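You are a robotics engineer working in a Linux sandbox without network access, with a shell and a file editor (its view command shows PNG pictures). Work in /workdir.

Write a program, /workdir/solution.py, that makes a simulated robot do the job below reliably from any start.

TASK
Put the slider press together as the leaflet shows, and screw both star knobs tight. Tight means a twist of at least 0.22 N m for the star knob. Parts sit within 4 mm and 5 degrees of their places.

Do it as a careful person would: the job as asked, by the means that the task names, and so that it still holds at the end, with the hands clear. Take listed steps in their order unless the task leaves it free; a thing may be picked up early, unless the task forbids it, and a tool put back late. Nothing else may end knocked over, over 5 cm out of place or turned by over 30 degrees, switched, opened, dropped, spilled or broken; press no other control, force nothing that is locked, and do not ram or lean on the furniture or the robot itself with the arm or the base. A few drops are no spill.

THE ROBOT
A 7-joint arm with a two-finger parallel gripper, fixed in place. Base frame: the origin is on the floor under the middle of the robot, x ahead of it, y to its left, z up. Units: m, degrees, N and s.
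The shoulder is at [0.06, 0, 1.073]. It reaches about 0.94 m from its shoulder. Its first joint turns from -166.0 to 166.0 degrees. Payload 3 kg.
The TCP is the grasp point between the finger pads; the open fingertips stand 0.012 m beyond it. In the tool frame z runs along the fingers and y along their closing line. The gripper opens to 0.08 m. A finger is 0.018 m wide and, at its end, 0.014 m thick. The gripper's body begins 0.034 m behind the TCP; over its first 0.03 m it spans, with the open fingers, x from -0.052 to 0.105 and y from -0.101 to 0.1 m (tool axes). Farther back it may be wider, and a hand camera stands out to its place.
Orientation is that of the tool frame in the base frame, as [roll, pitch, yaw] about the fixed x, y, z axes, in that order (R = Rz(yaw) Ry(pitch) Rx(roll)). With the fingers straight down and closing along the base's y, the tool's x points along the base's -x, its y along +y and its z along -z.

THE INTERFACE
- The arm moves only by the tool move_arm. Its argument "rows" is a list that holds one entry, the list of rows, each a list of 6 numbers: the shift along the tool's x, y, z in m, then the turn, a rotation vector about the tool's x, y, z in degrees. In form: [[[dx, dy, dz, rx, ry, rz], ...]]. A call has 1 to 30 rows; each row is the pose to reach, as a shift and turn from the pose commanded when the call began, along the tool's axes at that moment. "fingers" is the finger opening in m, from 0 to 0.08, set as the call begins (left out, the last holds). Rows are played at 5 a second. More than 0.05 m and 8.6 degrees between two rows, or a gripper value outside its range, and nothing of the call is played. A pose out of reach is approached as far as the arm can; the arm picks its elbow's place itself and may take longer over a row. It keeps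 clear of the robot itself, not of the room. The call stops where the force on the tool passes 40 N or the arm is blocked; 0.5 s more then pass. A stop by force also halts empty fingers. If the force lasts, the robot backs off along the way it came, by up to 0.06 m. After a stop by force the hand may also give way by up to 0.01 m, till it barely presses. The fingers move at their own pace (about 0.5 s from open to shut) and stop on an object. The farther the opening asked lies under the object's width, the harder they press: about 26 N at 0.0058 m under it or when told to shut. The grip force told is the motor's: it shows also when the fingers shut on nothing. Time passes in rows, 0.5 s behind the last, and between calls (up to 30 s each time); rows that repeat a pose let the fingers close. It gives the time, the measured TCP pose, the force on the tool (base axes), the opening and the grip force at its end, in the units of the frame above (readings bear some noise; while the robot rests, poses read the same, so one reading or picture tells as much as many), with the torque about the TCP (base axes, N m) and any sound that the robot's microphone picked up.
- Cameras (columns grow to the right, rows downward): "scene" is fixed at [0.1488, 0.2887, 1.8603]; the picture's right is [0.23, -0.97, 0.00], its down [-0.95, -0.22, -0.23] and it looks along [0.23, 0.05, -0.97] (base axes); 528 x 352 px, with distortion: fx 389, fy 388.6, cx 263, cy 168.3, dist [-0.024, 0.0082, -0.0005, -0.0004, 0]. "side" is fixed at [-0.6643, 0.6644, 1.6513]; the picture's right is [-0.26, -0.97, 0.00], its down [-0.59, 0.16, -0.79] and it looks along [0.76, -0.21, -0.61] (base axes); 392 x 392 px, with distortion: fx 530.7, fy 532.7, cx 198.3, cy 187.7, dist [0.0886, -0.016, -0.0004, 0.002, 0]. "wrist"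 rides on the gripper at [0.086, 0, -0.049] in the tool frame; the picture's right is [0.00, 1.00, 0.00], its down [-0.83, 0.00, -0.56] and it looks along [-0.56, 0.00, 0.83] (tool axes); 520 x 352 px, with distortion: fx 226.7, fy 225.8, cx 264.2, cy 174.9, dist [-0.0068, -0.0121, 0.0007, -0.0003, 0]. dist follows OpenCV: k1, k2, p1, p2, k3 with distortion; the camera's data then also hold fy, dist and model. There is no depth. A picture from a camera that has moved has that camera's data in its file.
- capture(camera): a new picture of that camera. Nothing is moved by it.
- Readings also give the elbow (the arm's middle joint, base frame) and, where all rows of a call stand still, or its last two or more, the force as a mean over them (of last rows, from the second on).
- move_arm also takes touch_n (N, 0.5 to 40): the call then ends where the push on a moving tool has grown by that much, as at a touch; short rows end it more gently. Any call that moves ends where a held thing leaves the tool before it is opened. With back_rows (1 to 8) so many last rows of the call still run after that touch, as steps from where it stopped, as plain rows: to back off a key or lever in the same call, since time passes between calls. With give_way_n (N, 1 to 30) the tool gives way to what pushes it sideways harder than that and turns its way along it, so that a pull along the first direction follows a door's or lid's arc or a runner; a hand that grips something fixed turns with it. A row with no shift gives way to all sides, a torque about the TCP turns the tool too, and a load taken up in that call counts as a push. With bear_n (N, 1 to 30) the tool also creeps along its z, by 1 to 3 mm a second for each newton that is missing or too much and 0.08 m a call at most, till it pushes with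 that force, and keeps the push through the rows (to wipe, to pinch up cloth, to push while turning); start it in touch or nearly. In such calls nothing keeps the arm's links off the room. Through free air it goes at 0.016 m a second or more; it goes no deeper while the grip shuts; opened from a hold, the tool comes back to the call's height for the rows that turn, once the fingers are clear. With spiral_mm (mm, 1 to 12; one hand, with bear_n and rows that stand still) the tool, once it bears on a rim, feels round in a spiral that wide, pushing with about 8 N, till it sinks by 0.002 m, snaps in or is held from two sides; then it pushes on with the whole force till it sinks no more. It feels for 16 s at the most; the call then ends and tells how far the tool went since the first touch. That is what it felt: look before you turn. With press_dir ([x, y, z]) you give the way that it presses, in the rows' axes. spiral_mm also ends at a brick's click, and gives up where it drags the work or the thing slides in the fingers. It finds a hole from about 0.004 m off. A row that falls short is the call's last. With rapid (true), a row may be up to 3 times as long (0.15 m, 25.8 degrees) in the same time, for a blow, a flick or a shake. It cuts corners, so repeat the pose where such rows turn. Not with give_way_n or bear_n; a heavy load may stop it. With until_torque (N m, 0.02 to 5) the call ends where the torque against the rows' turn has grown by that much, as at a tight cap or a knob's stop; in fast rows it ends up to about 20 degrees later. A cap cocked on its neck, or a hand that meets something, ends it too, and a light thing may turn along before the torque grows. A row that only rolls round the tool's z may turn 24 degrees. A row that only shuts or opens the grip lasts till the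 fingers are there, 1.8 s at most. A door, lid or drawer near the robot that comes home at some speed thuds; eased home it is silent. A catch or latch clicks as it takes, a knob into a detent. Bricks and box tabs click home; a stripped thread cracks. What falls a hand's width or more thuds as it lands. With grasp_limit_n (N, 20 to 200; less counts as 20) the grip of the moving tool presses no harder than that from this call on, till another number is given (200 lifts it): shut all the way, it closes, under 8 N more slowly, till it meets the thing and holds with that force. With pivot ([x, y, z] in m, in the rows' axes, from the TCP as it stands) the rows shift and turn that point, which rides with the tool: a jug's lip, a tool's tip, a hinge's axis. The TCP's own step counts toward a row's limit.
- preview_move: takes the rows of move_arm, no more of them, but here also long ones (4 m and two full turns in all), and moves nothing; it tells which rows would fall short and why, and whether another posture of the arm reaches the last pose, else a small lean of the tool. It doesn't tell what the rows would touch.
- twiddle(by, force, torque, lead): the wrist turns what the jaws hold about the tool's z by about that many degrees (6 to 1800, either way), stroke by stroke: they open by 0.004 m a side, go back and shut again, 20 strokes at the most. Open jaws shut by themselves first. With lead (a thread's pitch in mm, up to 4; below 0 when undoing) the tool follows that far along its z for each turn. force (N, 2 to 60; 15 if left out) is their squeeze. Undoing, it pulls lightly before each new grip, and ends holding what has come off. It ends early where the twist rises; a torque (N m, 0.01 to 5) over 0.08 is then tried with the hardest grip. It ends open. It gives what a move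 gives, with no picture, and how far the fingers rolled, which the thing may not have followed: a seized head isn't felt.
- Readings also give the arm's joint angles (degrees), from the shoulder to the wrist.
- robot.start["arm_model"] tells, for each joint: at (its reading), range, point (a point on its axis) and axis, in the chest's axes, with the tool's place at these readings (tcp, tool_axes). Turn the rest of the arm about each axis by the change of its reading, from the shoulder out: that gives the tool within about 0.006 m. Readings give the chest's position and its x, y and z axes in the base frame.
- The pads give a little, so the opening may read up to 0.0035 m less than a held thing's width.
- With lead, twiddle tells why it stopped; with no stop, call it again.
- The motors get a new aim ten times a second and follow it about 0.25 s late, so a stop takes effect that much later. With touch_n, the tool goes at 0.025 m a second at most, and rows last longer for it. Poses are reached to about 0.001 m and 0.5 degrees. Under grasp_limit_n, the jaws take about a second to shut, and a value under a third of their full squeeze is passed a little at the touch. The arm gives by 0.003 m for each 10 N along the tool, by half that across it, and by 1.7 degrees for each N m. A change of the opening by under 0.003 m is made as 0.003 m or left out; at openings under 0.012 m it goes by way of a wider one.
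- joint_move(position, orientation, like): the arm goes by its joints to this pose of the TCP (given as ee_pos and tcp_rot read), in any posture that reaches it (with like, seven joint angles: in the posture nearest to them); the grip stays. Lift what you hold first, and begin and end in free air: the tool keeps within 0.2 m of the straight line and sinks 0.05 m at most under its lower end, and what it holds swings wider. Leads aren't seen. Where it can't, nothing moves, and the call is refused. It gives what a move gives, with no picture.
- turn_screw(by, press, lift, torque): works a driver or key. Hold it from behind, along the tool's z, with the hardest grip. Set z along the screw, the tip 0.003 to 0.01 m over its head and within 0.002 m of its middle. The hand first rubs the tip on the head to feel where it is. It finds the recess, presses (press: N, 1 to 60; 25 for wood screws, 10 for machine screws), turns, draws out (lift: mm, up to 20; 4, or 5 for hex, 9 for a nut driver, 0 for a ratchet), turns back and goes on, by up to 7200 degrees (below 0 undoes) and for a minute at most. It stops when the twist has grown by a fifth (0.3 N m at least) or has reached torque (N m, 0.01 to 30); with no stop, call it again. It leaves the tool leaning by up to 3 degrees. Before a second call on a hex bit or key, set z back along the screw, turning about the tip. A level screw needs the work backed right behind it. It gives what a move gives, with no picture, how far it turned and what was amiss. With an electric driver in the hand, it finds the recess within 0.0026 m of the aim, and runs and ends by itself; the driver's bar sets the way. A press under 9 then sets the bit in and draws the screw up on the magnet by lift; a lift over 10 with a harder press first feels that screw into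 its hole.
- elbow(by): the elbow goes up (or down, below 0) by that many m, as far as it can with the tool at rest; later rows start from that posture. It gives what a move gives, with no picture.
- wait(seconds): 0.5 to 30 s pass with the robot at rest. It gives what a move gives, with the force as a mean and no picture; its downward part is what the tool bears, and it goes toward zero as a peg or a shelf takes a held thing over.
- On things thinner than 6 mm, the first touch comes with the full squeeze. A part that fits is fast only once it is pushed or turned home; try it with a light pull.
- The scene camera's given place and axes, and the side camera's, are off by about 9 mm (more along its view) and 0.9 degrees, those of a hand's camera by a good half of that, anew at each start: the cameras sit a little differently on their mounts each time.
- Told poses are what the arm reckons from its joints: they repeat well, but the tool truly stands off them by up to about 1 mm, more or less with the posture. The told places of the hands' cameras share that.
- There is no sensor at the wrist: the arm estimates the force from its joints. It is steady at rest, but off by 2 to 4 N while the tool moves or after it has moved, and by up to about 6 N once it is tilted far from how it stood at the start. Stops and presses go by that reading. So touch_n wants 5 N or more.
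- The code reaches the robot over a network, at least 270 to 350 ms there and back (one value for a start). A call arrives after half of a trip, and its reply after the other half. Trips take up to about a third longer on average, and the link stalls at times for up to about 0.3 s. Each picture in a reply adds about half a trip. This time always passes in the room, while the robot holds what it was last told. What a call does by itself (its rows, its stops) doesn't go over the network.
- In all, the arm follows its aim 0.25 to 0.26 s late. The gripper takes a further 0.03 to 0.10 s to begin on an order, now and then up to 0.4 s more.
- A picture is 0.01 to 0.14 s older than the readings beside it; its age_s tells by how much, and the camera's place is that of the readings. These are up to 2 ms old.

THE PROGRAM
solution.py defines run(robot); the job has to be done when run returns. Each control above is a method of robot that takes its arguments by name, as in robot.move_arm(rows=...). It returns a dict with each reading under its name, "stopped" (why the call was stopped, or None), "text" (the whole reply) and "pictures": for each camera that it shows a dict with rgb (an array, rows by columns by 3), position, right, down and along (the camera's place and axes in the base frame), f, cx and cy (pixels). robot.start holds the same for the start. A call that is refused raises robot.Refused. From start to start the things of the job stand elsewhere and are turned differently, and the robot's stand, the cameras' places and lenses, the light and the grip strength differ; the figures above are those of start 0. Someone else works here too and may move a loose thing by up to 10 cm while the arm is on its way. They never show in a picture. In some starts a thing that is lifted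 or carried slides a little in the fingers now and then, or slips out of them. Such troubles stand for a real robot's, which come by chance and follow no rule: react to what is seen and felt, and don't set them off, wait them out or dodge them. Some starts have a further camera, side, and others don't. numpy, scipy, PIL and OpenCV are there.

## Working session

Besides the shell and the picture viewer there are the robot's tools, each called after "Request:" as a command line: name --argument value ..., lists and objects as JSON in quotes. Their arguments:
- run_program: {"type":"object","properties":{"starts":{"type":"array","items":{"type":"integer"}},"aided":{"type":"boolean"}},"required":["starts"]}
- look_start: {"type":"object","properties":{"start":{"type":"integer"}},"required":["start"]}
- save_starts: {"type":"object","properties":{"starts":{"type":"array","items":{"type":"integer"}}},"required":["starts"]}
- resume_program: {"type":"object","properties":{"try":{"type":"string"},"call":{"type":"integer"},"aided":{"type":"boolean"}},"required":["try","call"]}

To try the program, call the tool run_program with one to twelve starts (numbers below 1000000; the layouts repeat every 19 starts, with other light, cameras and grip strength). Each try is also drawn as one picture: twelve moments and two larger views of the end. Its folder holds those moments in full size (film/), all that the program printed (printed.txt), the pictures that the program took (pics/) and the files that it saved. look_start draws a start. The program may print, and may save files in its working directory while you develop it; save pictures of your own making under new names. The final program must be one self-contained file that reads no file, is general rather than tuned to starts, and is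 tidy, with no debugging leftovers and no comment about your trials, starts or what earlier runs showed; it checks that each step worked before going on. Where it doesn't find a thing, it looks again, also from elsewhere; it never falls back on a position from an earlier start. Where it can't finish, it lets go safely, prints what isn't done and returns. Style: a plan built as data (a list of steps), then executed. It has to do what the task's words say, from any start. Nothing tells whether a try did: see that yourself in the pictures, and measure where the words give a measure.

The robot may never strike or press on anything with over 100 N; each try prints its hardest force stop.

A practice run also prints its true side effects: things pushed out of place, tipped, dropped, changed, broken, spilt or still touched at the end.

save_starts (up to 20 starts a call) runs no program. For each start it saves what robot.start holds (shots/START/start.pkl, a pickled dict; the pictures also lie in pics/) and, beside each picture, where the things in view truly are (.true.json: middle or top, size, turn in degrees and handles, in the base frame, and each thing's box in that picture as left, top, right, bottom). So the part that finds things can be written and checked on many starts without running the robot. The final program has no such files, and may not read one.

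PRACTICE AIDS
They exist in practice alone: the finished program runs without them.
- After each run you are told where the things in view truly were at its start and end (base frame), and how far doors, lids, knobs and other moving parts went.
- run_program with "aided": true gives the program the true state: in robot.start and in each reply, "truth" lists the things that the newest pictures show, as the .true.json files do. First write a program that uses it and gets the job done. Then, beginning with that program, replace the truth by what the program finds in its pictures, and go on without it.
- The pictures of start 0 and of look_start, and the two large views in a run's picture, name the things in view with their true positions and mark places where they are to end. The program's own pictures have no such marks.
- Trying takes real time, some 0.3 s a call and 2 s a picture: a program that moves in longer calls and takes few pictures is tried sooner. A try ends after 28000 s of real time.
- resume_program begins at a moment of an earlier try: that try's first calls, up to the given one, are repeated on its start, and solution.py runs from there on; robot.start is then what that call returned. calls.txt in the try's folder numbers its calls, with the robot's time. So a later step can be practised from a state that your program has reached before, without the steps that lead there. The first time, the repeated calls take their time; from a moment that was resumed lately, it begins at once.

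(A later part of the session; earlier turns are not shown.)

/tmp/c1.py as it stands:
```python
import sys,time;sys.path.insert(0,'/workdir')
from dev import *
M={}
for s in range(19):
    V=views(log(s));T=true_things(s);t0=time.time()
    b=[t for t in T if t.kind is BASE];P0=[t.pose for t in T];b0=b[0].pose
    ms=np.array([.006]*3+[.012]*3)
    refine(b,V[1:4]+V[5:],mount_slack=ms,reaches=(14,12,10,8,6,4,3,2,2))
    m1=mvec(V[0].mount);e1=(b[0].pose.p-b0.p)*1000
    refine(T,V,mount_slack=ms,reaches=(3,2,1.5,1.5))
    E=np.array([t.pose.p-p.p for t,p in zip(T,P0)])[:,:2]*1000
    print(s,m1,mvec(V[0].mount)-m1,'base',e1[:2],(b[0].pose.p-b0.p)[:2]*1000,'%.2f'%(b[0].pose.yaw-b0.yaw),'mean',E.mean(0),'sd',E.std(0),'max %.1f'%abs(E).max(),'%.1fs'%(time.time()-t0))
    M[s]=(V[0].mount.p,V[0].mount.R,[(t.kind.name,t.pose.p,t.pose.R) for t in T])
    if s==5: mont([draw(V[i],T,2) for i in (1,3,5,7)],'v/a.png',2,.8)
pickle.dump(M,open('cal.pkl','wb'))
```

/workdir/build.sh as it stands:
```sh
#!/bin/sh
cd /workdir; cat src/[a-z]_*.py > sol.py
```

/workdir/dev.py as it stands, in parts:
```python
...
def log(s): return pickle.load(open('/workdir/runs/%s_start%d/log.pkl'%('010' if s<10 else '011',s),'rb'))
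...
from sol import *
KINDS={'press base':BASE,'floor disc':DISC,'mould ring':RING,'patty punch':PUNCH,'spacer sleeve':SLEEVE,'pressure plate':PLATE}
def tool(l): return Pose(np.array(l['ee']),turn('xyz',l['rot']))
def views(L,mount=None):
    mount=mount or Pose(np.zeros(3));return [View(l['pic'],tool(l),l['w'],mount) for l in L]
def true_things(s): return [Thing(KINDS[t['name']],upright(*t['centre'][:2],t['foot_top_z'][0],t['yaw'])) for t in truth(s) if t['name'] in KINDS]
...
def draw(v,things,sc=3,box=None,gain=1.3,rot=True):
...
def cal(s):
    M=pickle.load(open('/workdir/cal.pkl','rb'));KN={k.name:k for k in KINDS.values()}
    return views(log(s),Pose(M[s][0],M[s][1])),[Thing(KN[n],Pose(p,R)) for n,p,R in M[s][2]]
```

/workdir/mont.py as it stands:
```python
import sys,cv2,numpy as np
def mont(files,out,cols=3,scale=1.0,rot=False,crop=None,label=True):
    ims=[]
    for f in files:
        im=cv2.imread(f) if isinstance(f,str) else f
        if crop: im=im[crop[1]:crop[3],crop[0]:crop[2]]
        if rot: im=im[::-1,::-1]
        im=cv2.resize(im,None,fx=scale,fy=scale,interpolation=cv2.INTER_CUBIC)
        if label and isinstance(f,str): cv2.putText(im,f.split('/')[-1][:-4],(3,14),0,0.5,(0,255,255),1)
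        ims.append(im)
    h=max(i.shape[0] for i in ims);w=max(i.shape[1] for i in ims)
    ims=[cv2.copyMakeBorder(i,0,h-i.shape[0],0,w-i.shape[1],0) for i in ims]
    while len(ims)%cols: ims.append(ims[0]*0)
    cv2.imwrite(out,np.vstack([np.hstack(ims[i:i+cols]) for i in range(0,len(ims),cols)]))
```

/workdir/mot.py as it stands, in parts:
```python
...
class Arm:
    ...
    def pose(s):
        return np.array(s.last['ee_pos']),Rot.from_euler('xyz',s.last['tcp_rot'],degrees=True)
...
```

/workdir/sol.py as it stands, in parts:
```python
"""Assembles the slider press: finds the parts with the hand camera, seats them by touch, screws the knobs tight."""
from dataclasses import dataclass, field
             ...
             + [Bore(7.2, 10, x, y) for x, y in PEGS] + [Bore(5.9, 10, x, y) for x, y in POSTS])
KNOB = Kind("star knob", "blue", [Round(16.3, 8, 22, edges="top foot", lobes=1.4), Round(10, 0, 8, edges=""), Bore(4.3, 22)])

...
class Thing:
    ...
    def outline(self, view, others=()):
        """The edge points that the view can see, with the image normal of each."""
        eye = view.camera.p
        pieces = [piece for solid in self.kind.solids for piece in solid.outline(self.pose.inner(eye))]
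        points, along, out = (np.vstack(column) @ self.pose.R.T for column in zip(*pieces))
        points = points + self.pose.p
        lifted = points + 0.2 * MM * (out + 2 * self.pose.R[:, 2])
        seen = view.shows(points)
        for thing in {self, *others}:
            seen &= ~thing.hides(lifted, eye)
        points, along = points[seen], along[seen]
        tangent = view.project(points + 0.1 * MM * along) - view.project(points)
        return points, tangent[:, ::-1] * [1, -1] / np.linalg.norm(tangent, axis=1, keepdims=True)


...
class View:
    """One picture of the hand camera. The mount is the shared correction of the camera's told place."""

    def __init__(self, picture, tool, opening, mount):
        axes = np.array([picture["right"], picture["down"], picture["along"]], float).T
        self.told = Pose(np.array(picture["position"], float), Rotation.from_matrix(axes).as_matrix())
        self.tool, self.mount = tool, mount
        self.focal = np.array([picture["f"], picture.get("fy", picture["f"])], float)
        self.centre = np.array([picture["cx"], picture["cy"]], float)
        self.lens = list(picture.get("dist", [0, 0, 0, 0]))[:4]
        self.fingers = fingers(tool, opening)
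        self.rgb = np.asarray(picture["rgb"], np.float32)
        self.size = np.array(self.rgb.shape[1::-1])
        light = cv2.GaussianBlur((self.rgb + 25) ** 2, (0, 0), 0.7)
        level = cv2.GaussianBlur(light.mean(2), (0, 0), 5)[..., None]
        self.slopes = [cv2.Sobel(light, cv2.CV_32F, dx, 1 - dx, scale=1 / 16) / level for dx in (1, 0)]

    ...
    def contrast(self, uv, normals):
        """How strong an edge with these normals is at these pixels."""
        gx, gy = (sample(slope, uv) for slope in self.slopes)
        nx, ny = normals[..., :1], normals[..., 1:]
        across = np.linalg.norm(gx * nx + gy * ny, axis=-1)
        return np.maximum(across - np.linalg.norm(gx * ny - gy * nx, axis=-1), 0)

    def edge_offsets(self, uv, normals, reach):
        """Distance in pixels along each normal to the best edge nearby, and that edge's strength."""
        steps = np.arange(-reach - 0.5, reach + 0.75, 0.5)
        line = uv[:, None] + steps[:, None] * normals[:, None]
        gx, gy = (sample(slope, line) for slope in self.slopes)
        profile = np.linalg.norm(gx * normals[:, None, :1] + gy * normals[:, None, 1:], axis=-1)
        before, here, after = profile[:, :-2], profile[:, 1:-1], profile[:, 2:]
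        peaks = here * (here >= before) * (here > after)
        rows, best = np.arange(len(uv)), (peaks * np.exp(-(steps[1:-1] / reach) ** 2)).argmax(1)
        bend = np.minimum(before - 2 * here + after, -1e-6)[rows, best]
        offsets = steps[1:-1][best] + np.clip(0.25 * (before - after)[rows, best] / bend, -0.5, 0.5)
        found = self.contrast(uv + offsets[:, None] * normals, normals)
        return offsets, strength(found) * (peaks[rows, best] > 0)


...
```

View /workdir/v/a.png

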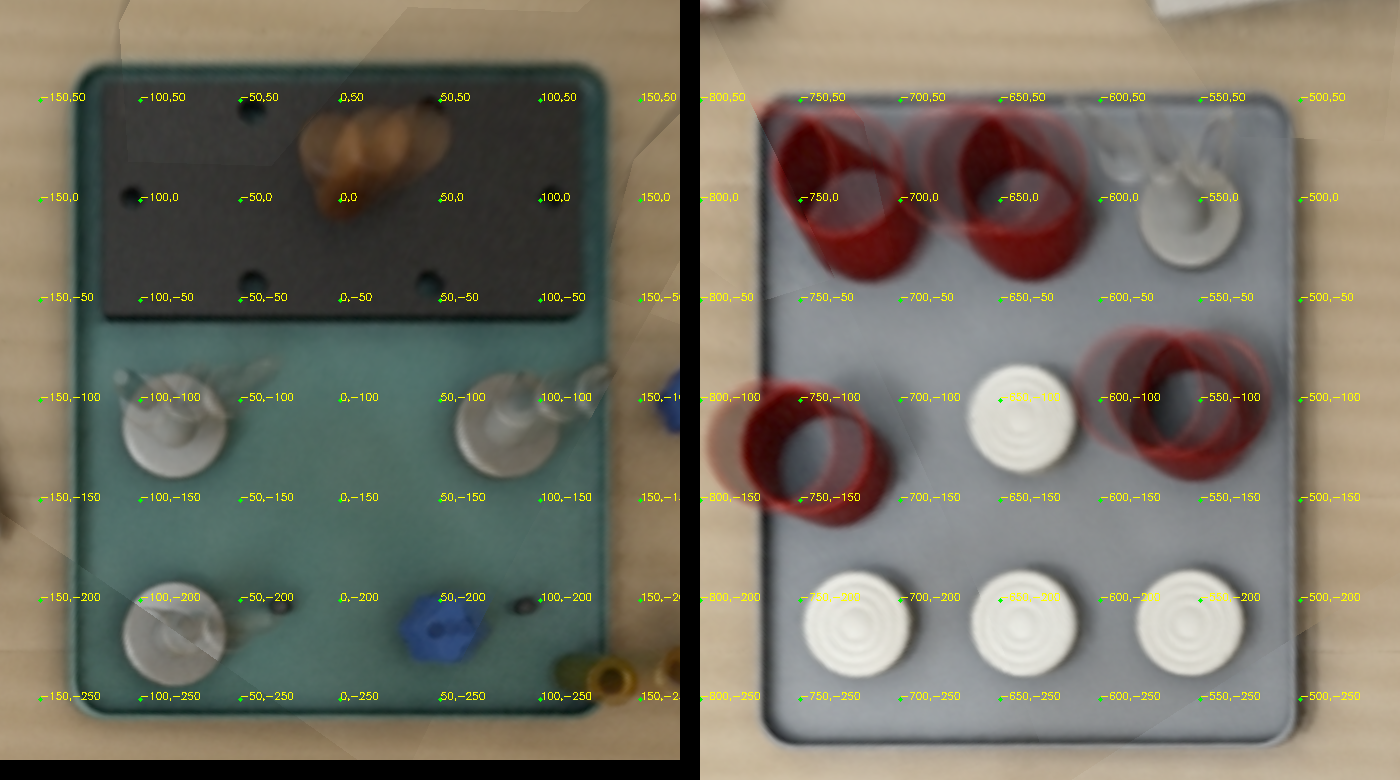

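```bash
cd /workdir; cat > src/a_model.py <<'E'
"""Assembles the slider press: finds the parts with the hand camera, seats them by touch, screws the knobs tight."""
from dataclasses import dataclass, field

import cv2
import numpy as np
from scipy.spatial.transform import Rotation

MM = 0.001
UP = np.array([0.0, 0.0, 1.0])
SHOULDER = np.array([0.06, 0.0, 1.073])
TABLE = 0.740


# ---------------------------------------------------------------- geometry

def turn(axes, degrees):
    return Rotation.from_euler(axes, degrees, degrees=True).as_matrix()


def heading(vector):
    return np.degrees(np.arctan2(vector[1], vector[0]))


def toward(degrees):
    angle = np.radians(degrees)
    return np.stack([np.cos(angle), np.sin(angle), 0 * angle], -1)


def grid(*axes):
    return np.stack(np.meshgrid(*axes, indexing="ij"), -1).reshape(-1, len(axes))


def span(half, step):
    count = int(round(half / step))
    return np.arange(-count, count + 1) * step


@dataclass
class Pose:
    p: np.ndarray = field(default_factory=lambda: np.zeros(3))
    R: np.ndarray = field(default_factory=lambda: np.eye(3))

    def __matmul__(self, other):
        return Pose(self.outer(other.p), self.R @ other.R)

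    def inverse(self):
        return Pose(-self.p @ self.R, self.R.T)

    def outer(self, points):
        return points @ self.R.T + self.p

    def inner(self, points):
        return (points - self.p) @ self.R

    def moved(self, shift, spin=(0, 0, 0)):
        return Pose(self.p + shift, Rotation.from_rotvec(spin).as_matrix() @ self.R)

    @property
    def yaw(self):
        return heading(self.R[:, 0])


def upright(x, y, z, yaw=0.0):
    return Pose(np.array([x, y, z], float), turn("z", yaw))


def slab(start, ray, low, high):
    ray = np.where(abs(ray) < 1e-9, 1e-9, ray)
    a, b = (low - start) / ray, (high - start) / ray
    return np.minimum(a, b), np.maximum(a, b)


def corner_distance(gaps):
    return np.linalg.norm(np.maximum(gaps, 0), axis=-1) + np.minimum(gaps.max(-1), 0)


SKIN = 0.5 * MM


class Round:
    """A cylindrical body in a thing's own frame (sizes in mm); its edges are its two flanks."""

    def __init__(self, radius, low, high, x=0, y=0):
        self.radius, self.low, self.high = radius * MM, low * MM, high * MM
        self.middle = np.array([x, y, 0]) * MM

    def distance(self, points):
        side = np.linalg.norm((points - self.middle)[..., :2], axis=-1) - self.radius
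        return corner_distance(np.stack([side, np.maximum(self.low - points[..., 2], points[..., 2] - self.high)], -1))

    def hides(self, points, eye):
        start, ray = (points - self.middle)[:, :2], eye - points
        a, b = (ray[:, :2] ** 2).sum(1) + 1e-12, (ray[:, :2] * start).sum(1)
        root = np.sqrt(np.maximum(b * b - a * ((start ** 2).sum(1) - (self.radius - SKIN) ** 2), 0))
        first, last = slab(points[:, 2], ray[:, 2], self.low + SKIN, self.high - SKIN)
        return np.maximum(np.maximum(first, (-b - root) / a), 0) < np.minimum(np.minimum(last, (-b + root) / a), 1)

    def edge(self, eye):
        sight = (eye - self.middle)[:2]
        spread = np.degrees(np.arccos(self.radius / max(self.radius, np.linalg.norm(sight))))
        side, z = grid([-spread, spread], np.arange(self.low + 3 * MM, self.high - 2 * MM, 4 * MM)).T
        return self.middle + self.radius * toward(heading(sight) + side) + z[:, None] * UP, np.tile(UP, (len(z), 1))


class Block:
    """A box-shaped body in a thing's own frame (spans in mm)."""

    def __init__(self, x, y, z):
        self.low, self.high = np.sort(np.array([x, y, z], float)).T * MM

    def distance(self, points):
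        return corner_distance(np.maximum(self.low - points, points - self.high))

    def hides(self, points, eye):
        first, last = slab(points, eye - points, self.low + SKIN, self.high - SKIN)
        return np.maximum(first.max(1), 0) < np.minimum(last.min(1), 1)


class Circle:
    """A level circular edge, six-lobed for a star (sizes in mm)."""

    def __init__(self, radius, z, x=0, y=0, lobes=0):
        angle = np.linspace(0, 360, int(10 + radius * (2.4 if lobes else 1.3)), endpoint=False)
        wave = np.radians(6 * angle)[:, None]
        reach = radius + lobes * np.cos(wave)
        self.points = (np.array([x, y, z]) + reach * toward(angle)) * MM
        self.along = toward(angle + 90) - 6 * lobes * np.sin(wave) / reach * toward(angle)

    def edge(self, eye):
        return self.points, self.along


class Path(Circle):
    """Straight edges from corner to corner (in mm), sampled short of the corners."""

    def __init__(self, *corners):
        points, along = [], []
        for start, end in zip(np.array(corners[:-1], float), np.array(corners[1:], float)):
            length = np.linalg.norm(end - start)
            shares = np.linspace(0.05, 0.95, int(length / 6))[:, None]
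            points.append(start + shares * (end - start))
            along.append(0 * shares + (end - start) / length)
        self.points, self.along = np.vstack(points) * MM, np.vstack(along)


def frame(x, y, z):
    return Path((x, y, z), (-x, y, z), (-x, -y, z), (x, -y, z), (x, y, z))


def hoop(radius, *heights):
    angle, z = grid(np.arange(0, 360, 30), heights).T
    return (radius * toward(angle) + z[:, None] * UP) * MM


def sheet(x, y, z):
    return grid(np.linspace(-x, x, 7), np.linspace(-y, y, 7), [z]) * MM


# ---------------------------------------------------------------- the things

@dataclass(eq=False)
class Kind:
    """What a thing looks like. The first edge is the one to search by; the patch shows the thing's colour."""
    name: str
    bodies: list
    edges: list = ()
    colour: str = ""
    patch: np.ndarray = None
    period: int = 0


PEGS = [(44, 43), (44, -43), (-44, 43), (-44, -43)]
POSTS = [(103.5, 0), (-103.5, 0)]
SHAFTS = [Round(4.8, 18, 84, *at) for at in POSTS] + [Round(3.9, 84, 107, *at) for at in POSTS]
LEAN = np.tan(np.radians(20))

BASE = Kind("base", [Block((-123.6, 123.6), (-83.6, 83.6), (0, 17)), *[Round(5, 18, 23, *at) for at in PEGS], *SHAFTS],
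            [frame(123.6, 83.6, 16.7), *[Circle(5, 22.5, *at) for at in PEGS], *[Circle(5, 18.2, *at) for at in PEGS], *SHAFTS],
            "steel", sheet(112, 72, 18), 180)
DISC = Kind("floor disc", [Round(25.6, 0, 11.6)], [Circle(25.5, 11.4), Circle(25.5, 0.4), Round(25.5, 0, 12)], "white", hoop(17, 12))
RING = Kind("ring", [Round(29.6, 0, 38)], [Circle(29.5, 37.6), Circle(29.7, 0.3), Round(29.6, 0, 38)], "red", hoop(28.5, 12, 26))
PUNCH = Kind("punch", [Round(25.5, 0, 9), Round(12, 9, 45), Round(6, 45, 69)],
             [Circle(25.5, 8.8), Circle(25.3, 0.4), Circle(11.9, 44.4), Round(12, 9, 45), Round(5.8, 45, 64)],
             "steel", np.vstack([hoop(19, 9), hoop(7, 30)]))
SLEEVE = Kind("sleeve", [Round(10.3, 0, 62)], [Circle(10.3, 61.6), Circle(10.3, 0.3), Circle(5.8, 61.6), Round(10.2, 0, 62)],
              "brass", hoop(7, 12, 28, 44))
PLATE = Kind("pressure plate", [Block((-118.7, 118.7), (-57.7, 57.7), (0, 10)), Round(12, 10, 29), Round(14, 29, 45)],
             [frame(118.7, 57.7, 9.8), *[Circle(7, 10, *at) for at in PEGS], *[Circle(5.7, 10, *at) for at in POSTS],
              Circle(13.7, 44.6), Round(12.2, 10, 29), Round(14, 29, 45)], "black", sheet(105, 48, 10), 180)
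KNOB = Kind("star knob", [Round(15, 8, 22), Round(10, 0, 8)], [Circle(16.1, 21.6, lobes=1.4), Circle(16.2, 8.4, lobes=1.4), Circle(4.3, 22)],
            "blue", hoop(10, 21), 60)
PIN = Kind("tray pin", [Round(4, 0, 14)], [Circle(3.8, 14), Circle(4, 0.3), Round(4, 0, 14)], "black", hoop(1.5, 5, 11))
TRAY = Kind("tray", [*[Block((s * 128, s * 133), (-162, 162), (0, 12)) for s in (-1, 1)],
                     *[Block((-133, 133), (s * 157, s * 162), (0, 12)) for s in (-1, 1)]],
            [frame(133, 162, 12)], "tray", sheet(120, 150, 4), 180)
LEAFLET = Kind("leaflet", [Block((-212, 212), (z * LEAN, 200), (z, z + 15)) for z in range(0, 270, 15)],
               [Path((-210, 0, 1), (210, 0, 1)), Path((-210, 0, 1), (-210, 266 * LEAN, 266), (210, 266 * LEAN, 266), (210, 0, 1))],
               "paper", np.array([(x, z * LEAN - 1, z) for x in range(-200, 201, 25) for z in (5, 12, 90)]) * MM, 360)


def finger_bodies(opening):
    half = opening / MM / 2
    shape = [(9.5, 0.5, 17, -14, 13), (12, 1, 30, -45, -4), (12, 1, 60, -45, -16)]
    return [Block((-x, x), (s * (half + near), s * (half + far)), (low, high)) for x, near, far, low, high in shape for s in (-1, 1)]


@dataclass(eq=False)
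class Thing:
    kind: Kind
    pose: Pose

    def hides(self, points, eye):
        points, eye = self.pose.inner(points), self.pose.inner(eye)
        return np.any([body.hides(points, eye) for body in self.kind.bodies], 0)

    def distance(self, points):
        points = self.pose.inner(points)
        return np.min([body.distance(points) for body in self.kind.bodies], 0)

    def outline(self, view, others=()):
        """The edge points that the view can see, with the image normal of each."""
        eye = view.camera.p
        points, along = map(np.vstack, zip(*(edge.edge(self.pose.inner(eye)) for edge in self.kind.edges)))
        points, along = self.pose.outer(points), along @ self.pose.R.T
        seen = view.shows(points, {self, *others})
        points, along = points[seen], along[seen]
        tangent = view.project(points + 0.1 * MM * along) - view.project(points)
        return points, tangent[:, ::-1] * [1, -1] / np.linalg.norm(tangent, axis=1, keepdims=True)
E
cat > src/b_view.py <<'E'


# ---------------------------------------------------------------- pictures

def sample(image, uv):
    flat = uv.reshape(-1, 2)
    padded = np.zeros((len(flat) // 1024 * 1024 + 1024, 2), np.float32)
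    padded[:len(flat)] = flat
    values = cv2.remap(image, padded.reshape(-1, 1024, 2), None, cv2.INTER_LINEAR, borderMode=cv2.BORDER_REPLICATE)
    return values.reshape(len(padded), -1)[:len(flat)].reshape(uv.shape[:-1] + image.shape[2:])


def ramp(value, zero, one):
    return np.clip((value - zero) / (one - zero), 0, 1)


def strength(contrast):
    return contrast ** 2 / (contrast ** 2 + 0.04 ** 2)


# How well a pixel fits each colour, from log red/green, log blue/green and log brightness, all relative to the table top.
COLOURS = {
    "red": lambda r, b, v: ramp(r, 0.35, 0.7) * ramp(b, -0.5, -0.3),
    "blue": lambda r, b, v: ramp(b, 0.45, 0.7),
    "brass": lambda r, b, v: ramp(b, -0.25, -0.5) * ramp(b + 0.9 * r, -0.25, -0.5),
    "steel": lambda r, b, v: ramp(abs(r + 0.14), 0.3, 0.18) * ramp(b - 0.15 * v, 0.03, 0.1) * ramp(v, -1.4, -0.9),
    "paper": lambda r, b, v: COLOURS["steel"](r, b, v) * ramp(v, -0.6, -0.2),
    "white": lambda r, b, v: ramp(abs(r + 0.14), 0.25, 0.15) * ramp(b, 0.0, 0.08) * ramp(v, -0.2, 0.15),
    "black": lambda r, b, v: ramp(abs(r + 0.1), 0.36, 0.22) * ramp(abs(b - 0.18), 0.45, 0.3) * ramp(v, -0.6, -1.0),
    "tray": lambda r, b, v: np.maximum(ramp(b - 0.15 * v, 0.16, 0.24), ramp(r, -0.25, -0.4)),
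}


@dataclass
class Rig:
    """What is learnt about the hand camera: the correction of its told place, and how it renders the table's colour."""
    mount: Pose = field(default_factory=Pose)
    table_tints: list = field(default_factory=list)


class View:
    """One picture of the hand camera."""

    def __init__(self, picture, tool, opening, rig):
        axes = np.array([picture["right"], picture["down"], picture["along"]], float).T
        self.told = Pose(np.array(picture["position"], float), Rotation.from_matrix(axes).as_matrix())
        self.tool, self.rig = tool, rig
        self.fingers = Thing(Kind("fingers", finger_bodies(opening)), tool)
        self.focal = np.array([picture["f"], picture.get("fy", picture["f"])], float)
        self.centre = np.array([picture["cx"], picture["cy"]], float)
        self.lens = list(picture.get("dist", [0, 0, 0, 0]))[:4]
        self.rgb = np.asarray(picture["rgb"], np.float32)
        self.size = np.array(self.rgb.shape[1::-1])
        light = cv2.GaussianBlur((self.rgb + 25) ** 2, (0, 0), 0.7)
        level = cv2.GaussianBlur(light.mean(2), (0, 0), 5)[..., None]
        self.slopes = [cv2.Sobel(light, cv2.CV_32F, dx, 1 - dx, scale=1 / 16) / level for dx in (1, 0)]
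        self.tone = np.log(cv2.GaussianBlur(self.rgb, (0, 0), 0.8) + 4)
        self.tint = self.tone @ np.float32([[1, 0, 1 / 3], [-1, -1, 1 / 3], [0, 1, 1 / 3]])
        r, b, v = np.moveaxis(self.tint, -1, 0)
        wooden = (r > 0.03) & (r < 0.5) & (b < -0.15) & (b > -0.7) & (v > np.percentile(v, 40))
        if wooden.mean() > 0.15:
            rig.table_tints.append(np.median(self.tint[wooden], 0))

    @property
    def camera(self):
        return self.told @ self.rig.mount

    def project(self, points):
        q = self.camera.inner(points)
        x, y = np.moveaxis(np.clip(q[..., :2] / np.maximum(q[..., 2:], MM), -1.5, 1.5), -1, 0)
        k1, k2, p1, p2 = self.lens
        r2 = x * x + y * y
        radial = 1 + r2 * (k1 + k2 * r2)
        return self.centre + self.focal * np.stack([x * radial + 2 * p1 * x * y + p2 * (r2 + 2 * x * x),
                                                    y * radial + 2 * p2 * x * y + p1 * (r2 + 2 * y * y)], -1)

    def shows(self, points, things=()):
        """Which points are in the picture, near enough to make out, and hidden by neither the fingers nor the things."""
        uv, eye = self.project(points), self.camera.p
        seen = ((uv > 3) & (uv < self.size - 4)).all(-1) & (np.linalg.norm(points - eye, axis=-1) < 0.6)
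        for thing in (self.fingers, *things):
            if seen.any():
                seen[seen] = ~thing.hides(points[seen], eye)
        return seen

    def colour(self, name, points):
        table = np.median(self.rig.table_tints or [(0.2, -0.3, 4.7)], 0)
        return COLOURS[name](*np.moveaxis(sample(self.tint, self.project(points)) - table, -1, 0))

    def contrast(self, uv, normals):
        """How strong an edge with these normals is at these pixels."""
        gx, gy = (sample(slope, uv) for slope in self.slopes)
        nx, ny = normals[..., :1], normals[..., 1:]
        across = np.linalg.norm(gx * nx + gy * ny, axis=-1)
        return np.maximum(across - np.linalg.norm(gx * ny - gy * nx, axis=-1), 0)

    def edge_offsets(self, uv, normals, reach):
        """Distance in pixels along each normal to the best edge nearby, and that edge's strength."""
        steps = np.arange(-reach - 0.5, reach + 0.75, 0.5)
        gx, gy = (sample(slope, uv[:, None] + steps[:, None] * normals[:, None]) for slope in self.slopes)
        profile = np.linalg.norm(gx * normals[:, None, :1] + gy * normals[:, None, 1:], axis=-1)
        before, here, after = profile[:, :-2], profile[:, 1:-1], profile[:, 2:]
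        peaks = here * (here >= before) * (here > after)
        rows, best = np.arange(len(uv)), (peaks * np.exp(-(steps[1:-1] / reach) ** 2)).argmax(1)
        bend = np.minimum(before - 2 * here + after, -1e-6)[rows, best]
        offsets = steps[1:-1][best] + np.clip(0.25 * (before - after)[rows, best] / bend, -0.5, 0.5)
        found = self.contrast(uv + offsets[:, None] * normals, normals)
        return offsets, strength(found) * (peaks[rows, best] > 0)


# ---------------------------------------------------------------- fitting and finding

ON_TABLE = np.array([0.02, 0.02, 0, 0, 0, 0.2])
MOUNT_SLACK = np.array([0.006, 0.006, 0.006, 0.012, 0.012, 0.012])


def refine(things, views, others=(), slack=ON_TABLE, mount_slack=0, reaches=(4, 3, 2, 1.5, 1.5)):
    """Moves the things (and the camera mount, given slack) until their outlines lie on the pictures' edges.

    Slack is the prior spread of each shift and spin; zero holds it fixed.
    """
    rig = views[0].rig
    spread = np.r_[np.broadcast_to(slack, (len(things), 6)).ravel(), mount_slack * np.ones(6)]
    total = np.zeros(len(spread))
    for reach in reaches:
        matrix, vector = np.eye(len(spread)), -total
        for view in views:
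            camera = view.camera
            for k, thing in enumerate(things):
                points, normals = thing.outline(view, [*things, *others])
                if not len(points):
                    continue
                offsets, weights = view.edge_offsets(view.project(points), normals, reach)
                weights = 2 * weights / (1 + (offsets / (0.3 * reach)) ** 2)
                q = camera.inner(points)
                pull = normals * view.focal / q[:, 2:]
                pull = np.c_[pull, -(pull * q[:, :2]).sum(1) / q[:, 2]]
                push = pull @ camera.R.T
                index = np.r_[6 * k:6 * k + 6, -6:0]
                rows = np.c_[push, np.cross(points - thing.pose.p, push), -pull, np.cross(pull, q)] * spread[index]
                matrix[np.ix_(index, index)] += rows.T @ (rows * weights[:, None])
                vector[index] += rows.T @ (offsets * weights)
        step = np.linalg.solve(matrix, vector)
        total += step
        *changes, last = (step * spread).reshape(-1, 6)
        for thing, change in zip(things, changes):
            thing.pose = thing.pose.moved(change[:3], change[3:])
        rig.mount = rig.mount @ Pose().moved(last[:3], last[3:])


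def evidence(thing, views, others=()):
    """The share of the thing's visible outline that lies on edges, and of its visible patch that has its colour."""
    others = [other for other in others if other is not thing]
    edges, colours = [np.zeros(5)], [np.zeros(1)]
    for view in views:
        points, normals = thing.outline(view, others)
        if len(points):
            offsets, weights = view.edge_offsets(view.project(points), normals, 1.5)
            edges.append(weights * ramp(abs(offsets), 2, 1))
        patch = thing.pose.outer(thing.kind.patch)
        colours.append(view.colour(thing.kind.colour, patch)[view.shows(patch, others)])
    return np.concatenate(edges).mean(), np.concatenate(colours).mean()


def candidates(kind, views, middle, half, floor, count):
    """Upright poses in a square about the middle where the kind's first edge and its colour show, best first."""
    edge, cell = kind.edges[0], 2 * MM
    extent = np.ceil(np.linalg.norm(edge.points[:, :2], axis=1).max() / cell) * cell + 2 * cell
    steps = span(half + extent, cell)
    points = grid(middle[0] + steps, middle[1] + steps, [floor + edge.points[0, 2]])
    shape = (len(steps), len(steps))
    votes, cover = np.zeros(shape, np.complex64), np.zeros(shape, np.float32)
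    for view in views:
        seen = view.shows(points)
        flat = np.zeros((len(points), 3), np.float32)
        flat[seen] = sample(view.tone, view.project(points[seen]))
        seen = cv2.erode(seen.reshape(shape).astype(np.uint8), np.ones((3, 3)))
        gx, gy = (cv2.Sobel(flat.reshape(*shape, 3), cv2.CV_32F, 1 - dx, dx, scale=1 / 8) for dx in (1, 0))
        doubled = ((gx + 1j * gy) ** 2).sum(2)
        votes += seen * doubled / (abs(doubled) + 0.06 ** 2)
        cover += seen
    votes /= np.maximum(cover, 1)
    best, best_yaw = np.full(shape, -1.0), np.zeros(shape)
    radius = int(round(extent / cell))
    for yaw in np.arange(0, kind.period or 1, np.degrees(2 * cell / extent)):
        at = np.round((edge.points @ turn("z", yaw).T)[:, :2] / cell).astype(int) + radius
        kernel = np.zeros((2 * radius + 1,) * 2, np.complex64)
        np.add.at(kernel, tuple(at.T), -np.exp(2j * np.radians(heading(edge.along.T) + yaw)) / len(at))
        score = sum(cv2.filter2D(part(votes).copy(), -1, part(kernel).copy(), borderType=cv2.BORDER_CONSTANT) for part in (np.real, np.imag))
        best_yaw[score > best] = yaw
        best = np.maximum(best, score)
    peaks = np.flatnonzero((best == cv2.dilate(best, np.ones((5, 5)))) & (best > 0.15))
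    peaks = peaks[abs(points[peaks, :2] - middle[:2]).max(1) <= half]
    poses = [upright(*points[k, :2], floor, best_yaw.flat[k]) for k in peaks]
    if not poses:
        return []
    patches = np.array([pose.outer(kind.patch) for pose in poses])
    seen = np.array([view.shows(patches) for view in views])
    colour = (seen * [view.colour(kind.colour, patches) for view in views]).sum((0, 2)) / (seen.sum((0, 2)) + 1)
    score = best.flat[peaks] * colour
    return [(poses[k], score[k]) for k in np.argsort(-score)[:count] if score[k] > 0.08]
E
./build.sh
python3 - <<'E'
s=open('/workdir/dev.py').read()
s=s.replace("mount=mount or Pose(np.zeros(3));return [View(l['pic'],tool(l),l['w'],mount) for l in L]","rig=Rig(mount or Pose());return [View(l['pic'],tool(l),l['w'],rig) for l in L]")
open('/workdir/dev.py','w').write(s)
E
sed -i 's/V\[0\]\.mount/V[0].rig.mount/g' /tmp/c1.py; python3 /tmp/c1.py | cut -c1-250 | tail -5
cat > /tmp/d1.py <<'E'
import sys,time;sys.path.insert(0,'/workdir')
from dev import *
for s in map(int,sys.argv[1:]):
    V,T=cal(s);V=V[:9];b=[t for t in T if t.kind is BASE][0]
    for kind,n in ((BASE,1),(TRAY,2),(LEAFLET,1),(PLATE,1),(DISC,4),(RING,4),(PUNCH,4),(SLEEVE,2),(KNOB,2),(PIN,2)):
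        t0=time.time();C=candidates(kind,V,b.pose.p,.6,TABLE+(0 if kind in(BASE,TRAY,LEAFLET) else .002),n+3);t1=time.time()-t0;o=''
        for p,sc in C:
            t=Thing(kind,p);refine([t],V,slack=ON_TABLE+(kind not in(BASE,TRAY,LEAFLET))*np.array([0,0,.003,0,0,0]));e,c=evidence(t,V)
            d=min([np.linalg.norm(t.pose.p-u.pose.p) for u in T if u.kind is kind] or [9])
            o+=' %s%.2f/%.2f/%.2f(%.0f)'%('*' if d<.004 else '',sc,e,c,(t.pose.p[2]-TABLE)*1000)
        print(s,'%-14s'%kind.name,'%.1fs'%t1,o)
E
python3 /tmp/d1.py 0 3 14
```

```text
14 [-3.29 -0.39 -0.91 -0.41 -0.93 -0.17] [ 0.04  0.09 -0.1  -0.   -0.03 -0.1 ] base [-1.04 -0.64] [-1.07 -0.62] 0.03 mean [-0.95 -0.75] sd [0.54 0.47] max 2.1 1.0s
15 [ 4.16  0.67 -4.7   0.45 -0.69  0.3 ] [ 0.24 -0.08 -0.55 -0.04 -0.04 -0.07] base [-0.42 -1.07] [-0.5  -0.98] 0.16 mean [-0.48 -0.51] sd [0.39 0.42] max 1.1 1.1s
16 [-6.1   1.8  -0.14 -0.   -0.17 -0.01] [ 0.18  0.38  0.1   0.05 -0.04 -0.02] base [-1.54 -1.31] [-1.47 -1.3 ] 0.07 mean [-1.44 -1.3 ] sd [0.49 0.51] max 2.2 1.0s
17 [-1.78 -1.7   4.87 -0.22  0.2   0.18] [ 0.22 -0.27 -0.19 -0.08 -0.05 -0.06] base [-1.58  1.06] [-1.65  1.12] 0.25 mean [-1.03  0.66] sd [0.5  0.38] max 1.9 1.0s
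18 [ 2.19 -1.33  3.94  0.09  0.09  0.1 ] [ 0.15  0.11 -0.46  0.   -0.02 -0.06] base [ 1.55 -0.36] [ 1.43 -0.31] -0.21 mean [ 1.7  -0.23] sd [0.37 0.29] max 2.1 1.0s
0 base           7.7s  *0.81/0.81/0.97(0) 0.52/0.31/0.87(0) 0.43/0.29/0.88(0) 0.41/0.26/0.85(0)
0 tray           8.0s  0.85/0.91/0.92(0) 0.77/0.86/0.91(0) 0.52/0.59/0.84(0) 0.44/0.53/0.86(0) 0.44/0.57/0.80(0)
0 leaflet        11.2s  0.77/0.00/0.87(0) 0.74/0.00/0.83(0) 0.69/0.00/0.78(0) 0.69/0.00/0.79(0)
0 pressure plate 7.0s  *0.71/0.77/0.91(4) 0.58/0.34/0.90(4) 0.55/0.38/0.89(4) 0.35/0.27/0.83(3)
0 floor disc     1.2s  *0.94/0.92/0.98(3) *0.92/0.86/0.98(3) *0.92/0.88/0.96(-0) *0.71/0.70/0.88(4) 0.25/0.78/0.39(2) 0.24/0.38/0.85(1) 0.24/0.24/0.92(-0)
0 ring           1.2s  *0.78/0.74/0.90(4) *0.75/0.84/0.90(4) *0.72/0.77/0.87(3) *0.63/0.74/0.82(3) 0.12/0.23/0.39(-2) 0.10/0.21/0.59(1) 0.09/0.20/0.29(2)
0 punch          1.1s  0.84/0.53/0.96(6) 0.84/0.51/0.88(1) 0.80/0.56/0.97(5) *0.69/0.73/0.93(4) *0.65/0.69/0.94(4) *0.61/0.67/0.95(4) *0.58/0.79/0.99(4)
0 sleeve         1.1s  *0.69/0.81/0.91(2) *0.62/0.76/0.95(4) 0.19/0.30/0.48(2) 0.10/0.23/0.63(3)
0 star knob      1.1s  0.66/0.79/0.98(4) 0.66/0.81/0.86(5) 0.32/0.36/0.82(4) 0.30/0.37/0.88(3)
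0 tray pin       1.1s  0.52/0.25/0.68(2) 0.50/0.37/0.83(3) 0.50/0.24/0.25(2) 0.49/0.42/0.74(1) 0.45/0.12/0.96(2)
3 base           8.5s  *0.79/0.74/0.96(0) 0.49/0.27/0.88(0) 0.47/0.27/0.86(0) 0.45/0.26/0.84(0)
3 tray           8.2s  0.83/0.87/0.92(0) 0.81/0.84/0.91(0) 0.50/0.44/0.88(0) 0.49/0.59/0.83(0) 0.49/0.34/0.82(0)
3 leaflet        10.9s  0.91/0.88/0.97(0) 0.90/0.92/0.98(0) 0.88/0.88/0.97(0) 0.49/0.72/0.75(0)
3 pressure plate 6.6s  *0.71/0.66/0.90(4) 0.46/0.27/0.77(-2) 0.31/0.40/0.94(-1) 0.28/0.14/0.77(2)
3 floor disc     1.0s  *0.93/0.82/0.97(4) *0.93/0.80/0.98(4) *0.92/0.81/0.96(0) *0.77/0.72/0.92(4) 0.31/0.27/0.96(5) 0.30/0.72/0.44(2) 0.27/0.22/0.70(1)
3 ring           1.0s  *0.77/0.82/0.86(-1) *0.77/0.77/0.87(3) *0.73/0.75/0.86(2) *0.72/0.72/0.84(4) 0.13/0.17/0.22(2)
3 punch          1.0s  0.91/0.48/0.99(6) 0.89/0.45/0.93(7) 0.85/0.45/0.90(2) 0.73/0.44/0.96(7) *0.72/0.67/0.98(4) *0.65/0.65/0.94(3) *0.61/0.70/0.99(4)
3 sleeve         1.0s  *0.73/0.74/0.89(3) *0.62/0.80/0.87(3)
3 star knob      1.1s  0.77/0.83/0.96(1) 0.70/0.76/0.98(4)
3 tray pin       1.0s  0.67/0.38/0.98(-0) 0.60/0.37/0.83(1) 0.56/0.24/0.45(2) 0.53/0.28/0.90(5) 0.48/0.30/0.90(3)
14 base           8.2s  *0.79/0.71/1.00(0) 0.46/0.17/0.89(0) 0.46/0.20/0.89(0) 0.43/0.20/0.83(0)
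14 tray           8.6s  0.81/0.83/0.91(0) 0.78/0.89/0.89(0) 0.53/0.58/0.83(0) 0.50/0.47/0.85(0) 0.40/0.54/0.79(0)
14 leaflet        11.1s  0.90/0.84/0.98(0) 0.88/0.83/0.96(0) 0.81/0.80/0.95(0) 0.80/0.79/0.91(0)
14 pressure plate 6.3s  *0.73/0.74/0.90(4) 0.27/0.19/0.76(5) 0.25/0.23/0.77(5) 0.25/0.19/0.59(2)
14 floor disc     1.0s  *0.96/0.84/0.98(3) *0.93/0.87/0.97(3) *0.93/0.86/0.97(3) *0.74/0.73/0.90(4) 0.30/0.76/0.43(2) 0.27/0.23/0.96(4) 0.27/0.38/0.56(2)
14 ring           1.0s  *0.74/0.75/0.85(3) *0.68/0.71/0.87(4) *0.64/0.78/0.82(4) *0.59/0.71/0.77(3) 0.24/0.24/0.43(-0) 0.08/0.29/0.37(1)
14 punch          1.0s  0.92/0.51/0.97(5) 0.91/0.54/0.99(6) 0.88/0.51/0.99(5) *0.67/0.67/0.96(4) *0.66/0.61/0.97(4) *0.64/0.78/0.99(4) 0.61/0.42/0.85(6)
14 sleeve         1.0s  *0.79/0.75/0.98(-0) *0.79/0.80/0.96(-0) 0.18/0.30/0.50(2) 0.15/0.38/0.76(-6) 0.15/0.33/0.76(4)
14 star knob      1.1s  0.79/0.83/0.97(5) 0.68/0.82/0.95(5) 0.10/0.25/0.54(3)
14 tray pin       1.0s  0.86/0.42/0.99(2) 0.57/0.40/0.88(3) 0.54/0.21/0.86(3) 0.44/0.35/0.89(2) 0.43/0.26/0.41(2)
```

```bash
cd /workdir; python3 - <<'E'
s=open('src/b_view.py').read()
s=s.replace("""    edge, cell = kind.edges[0], 2 * MM
    extent = np.ceil(np.linalg.norm(edge.points[:, :2], axis=1).max() / cell) * cell + 2 * cell
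    steps = span(half + extent, cell)
""","""    edge = kind.edges[0]
    extent = np.linalg.norm(edge.points[:, :2], axis=1).max()
    cell = max(2 * MM, extent / 45)
    steps = span(half + extent, cell)
""")
s=s.replace("""    radius = int(round(extent / cell))
    for yaw in np.arange(0, kind.period or 1, np.degrees(2 * cell / extent)):
""","""    radius = int(extent / cell) + 1
    for yaw in heading(middle - SHOULDER) - 90 + span(kind.period / 2, np.degrees(1.5 * cell / extent)):
""")
s=s.replace('''    "tray": lambda r, b, v: np.maximum(ramp(b - 0.15 * v, 0.16, 0.24), ramp(r, -0.25, -0.4)),
''','''    "grey": lambda r, b, v: ramp(abs(r + 0.16), 0.25, 0.15) * ramp(b - 0.15 * v, 0.14, 0.22),
    "teal": lambda r, b, v: ramp(r, -0.25, -0.4) * ramp(b, 0.6, 0.45),
''')
open('src/b_view.py','w').write(s)
s=open('src/a_model.py').read()
a=s.index('PIN = Kind');b=s.index('LEAFLET =')
s=s[:a]+'''RIMS = [body for s in (-1, 1) for body in (Block((s * 128, s * 133), (-162, 162), (0, 12)), Block((-133, 133), (s * 157, s * 162), (0, 12)))]
PINS = [Round(4, 0, 18, s * x, s * -108) for x in (-30, 92) for s in (-1, 1)]
GREY_TRAY = Kind("grey tray", RIMS, [frame(133, 162, 12)], "grey", sheet(120, 150, 4), 180)
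TEAL_TRAY = Kind("teal tray", RIMS + PINS, [frame(133, 162, 12)], "teal", sheet(120, 150, 4), 180)
'''+s[b:]
s=s.replace("* MM, 360)","* MM, 180)")
open('src/a_model.py','w').write(s)
E
./build.sh; cat > /tmp/d2.py <<'E'
import sys,time;sys.path.insert(0,'/workdir')
from dev import *
ims=[]
for s in (0,12,14):
    V,T=cal(s);b=[t for t in T if t.kind is BASE][0]
    C=candidates(LEAFLET,V[:9],b.pose.p,.4,TABLE,3);t=Thing(LEAFLET,C[0][0]);print([(p.p,p.yaw,sc) for p,sc in C])
    refine([t],V,reaches=(10,8,6,4,3,2));print(t.pose.p,t.pose.yaw,evidence(t,V))
    ims+=[draw(V[i],[t],1) for i in (1,3,9,5,7,2)]
mont(ims,'v/a.png',3)
E
python3 /tmp/d2.py
```

```text
[(array([0.53, 0.61, 0.74]), np.float64(-48.52059616685617), np.float64(0.8633071647696634)), (array([0.74, 0.66, 0.74]), np.float64(-48.52059616685617), np.float64(0.6176552176475525)), (array([0.77, 0.62, 0.74]), np.float64(-48.52059616685617), np.float64(0.5542530601005069))]
[0.54 0.6  0.74] -48.85795637447377 (np.float64(0.7767326846201253), np.float64(0.9615307184461933))
[(array([0.73, 0.52, 0.74]), np.float64(-55.95785220376312), np.float64(0.9439545364922151)), (array([0.74, 0.5 , 0.74]), np.float64(-55.95785220376312), np.float64(0.9114430111203129)), (array([0.72, 0.53, 0.74]), np.float64(-55.95785220376312), np.float64(0.8906505792419315))]
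[0.73 0.52 0.74] -55.125404473740495 (np.float64(0.8798162187519798), np.float64(0.9832129799034617))
[(array([0.64, 0.54, 0.74]), np.float64(-35.158764768132684), np.float64(0.9384857024283182)), (array([0.63, 0.55, 0.74]), np.float64(-35.158764768132684), np.float64(0.9128156583950684)), (array([0.68, 0.52, 0.74]), np.float64(-35.158764768132684), np.float64(0.8418704531537922))]
[0.64 0.54 0.74] -35.015008768811484 (np.float64(0.8432926261738762), np.float64(0.975607649157547))
```

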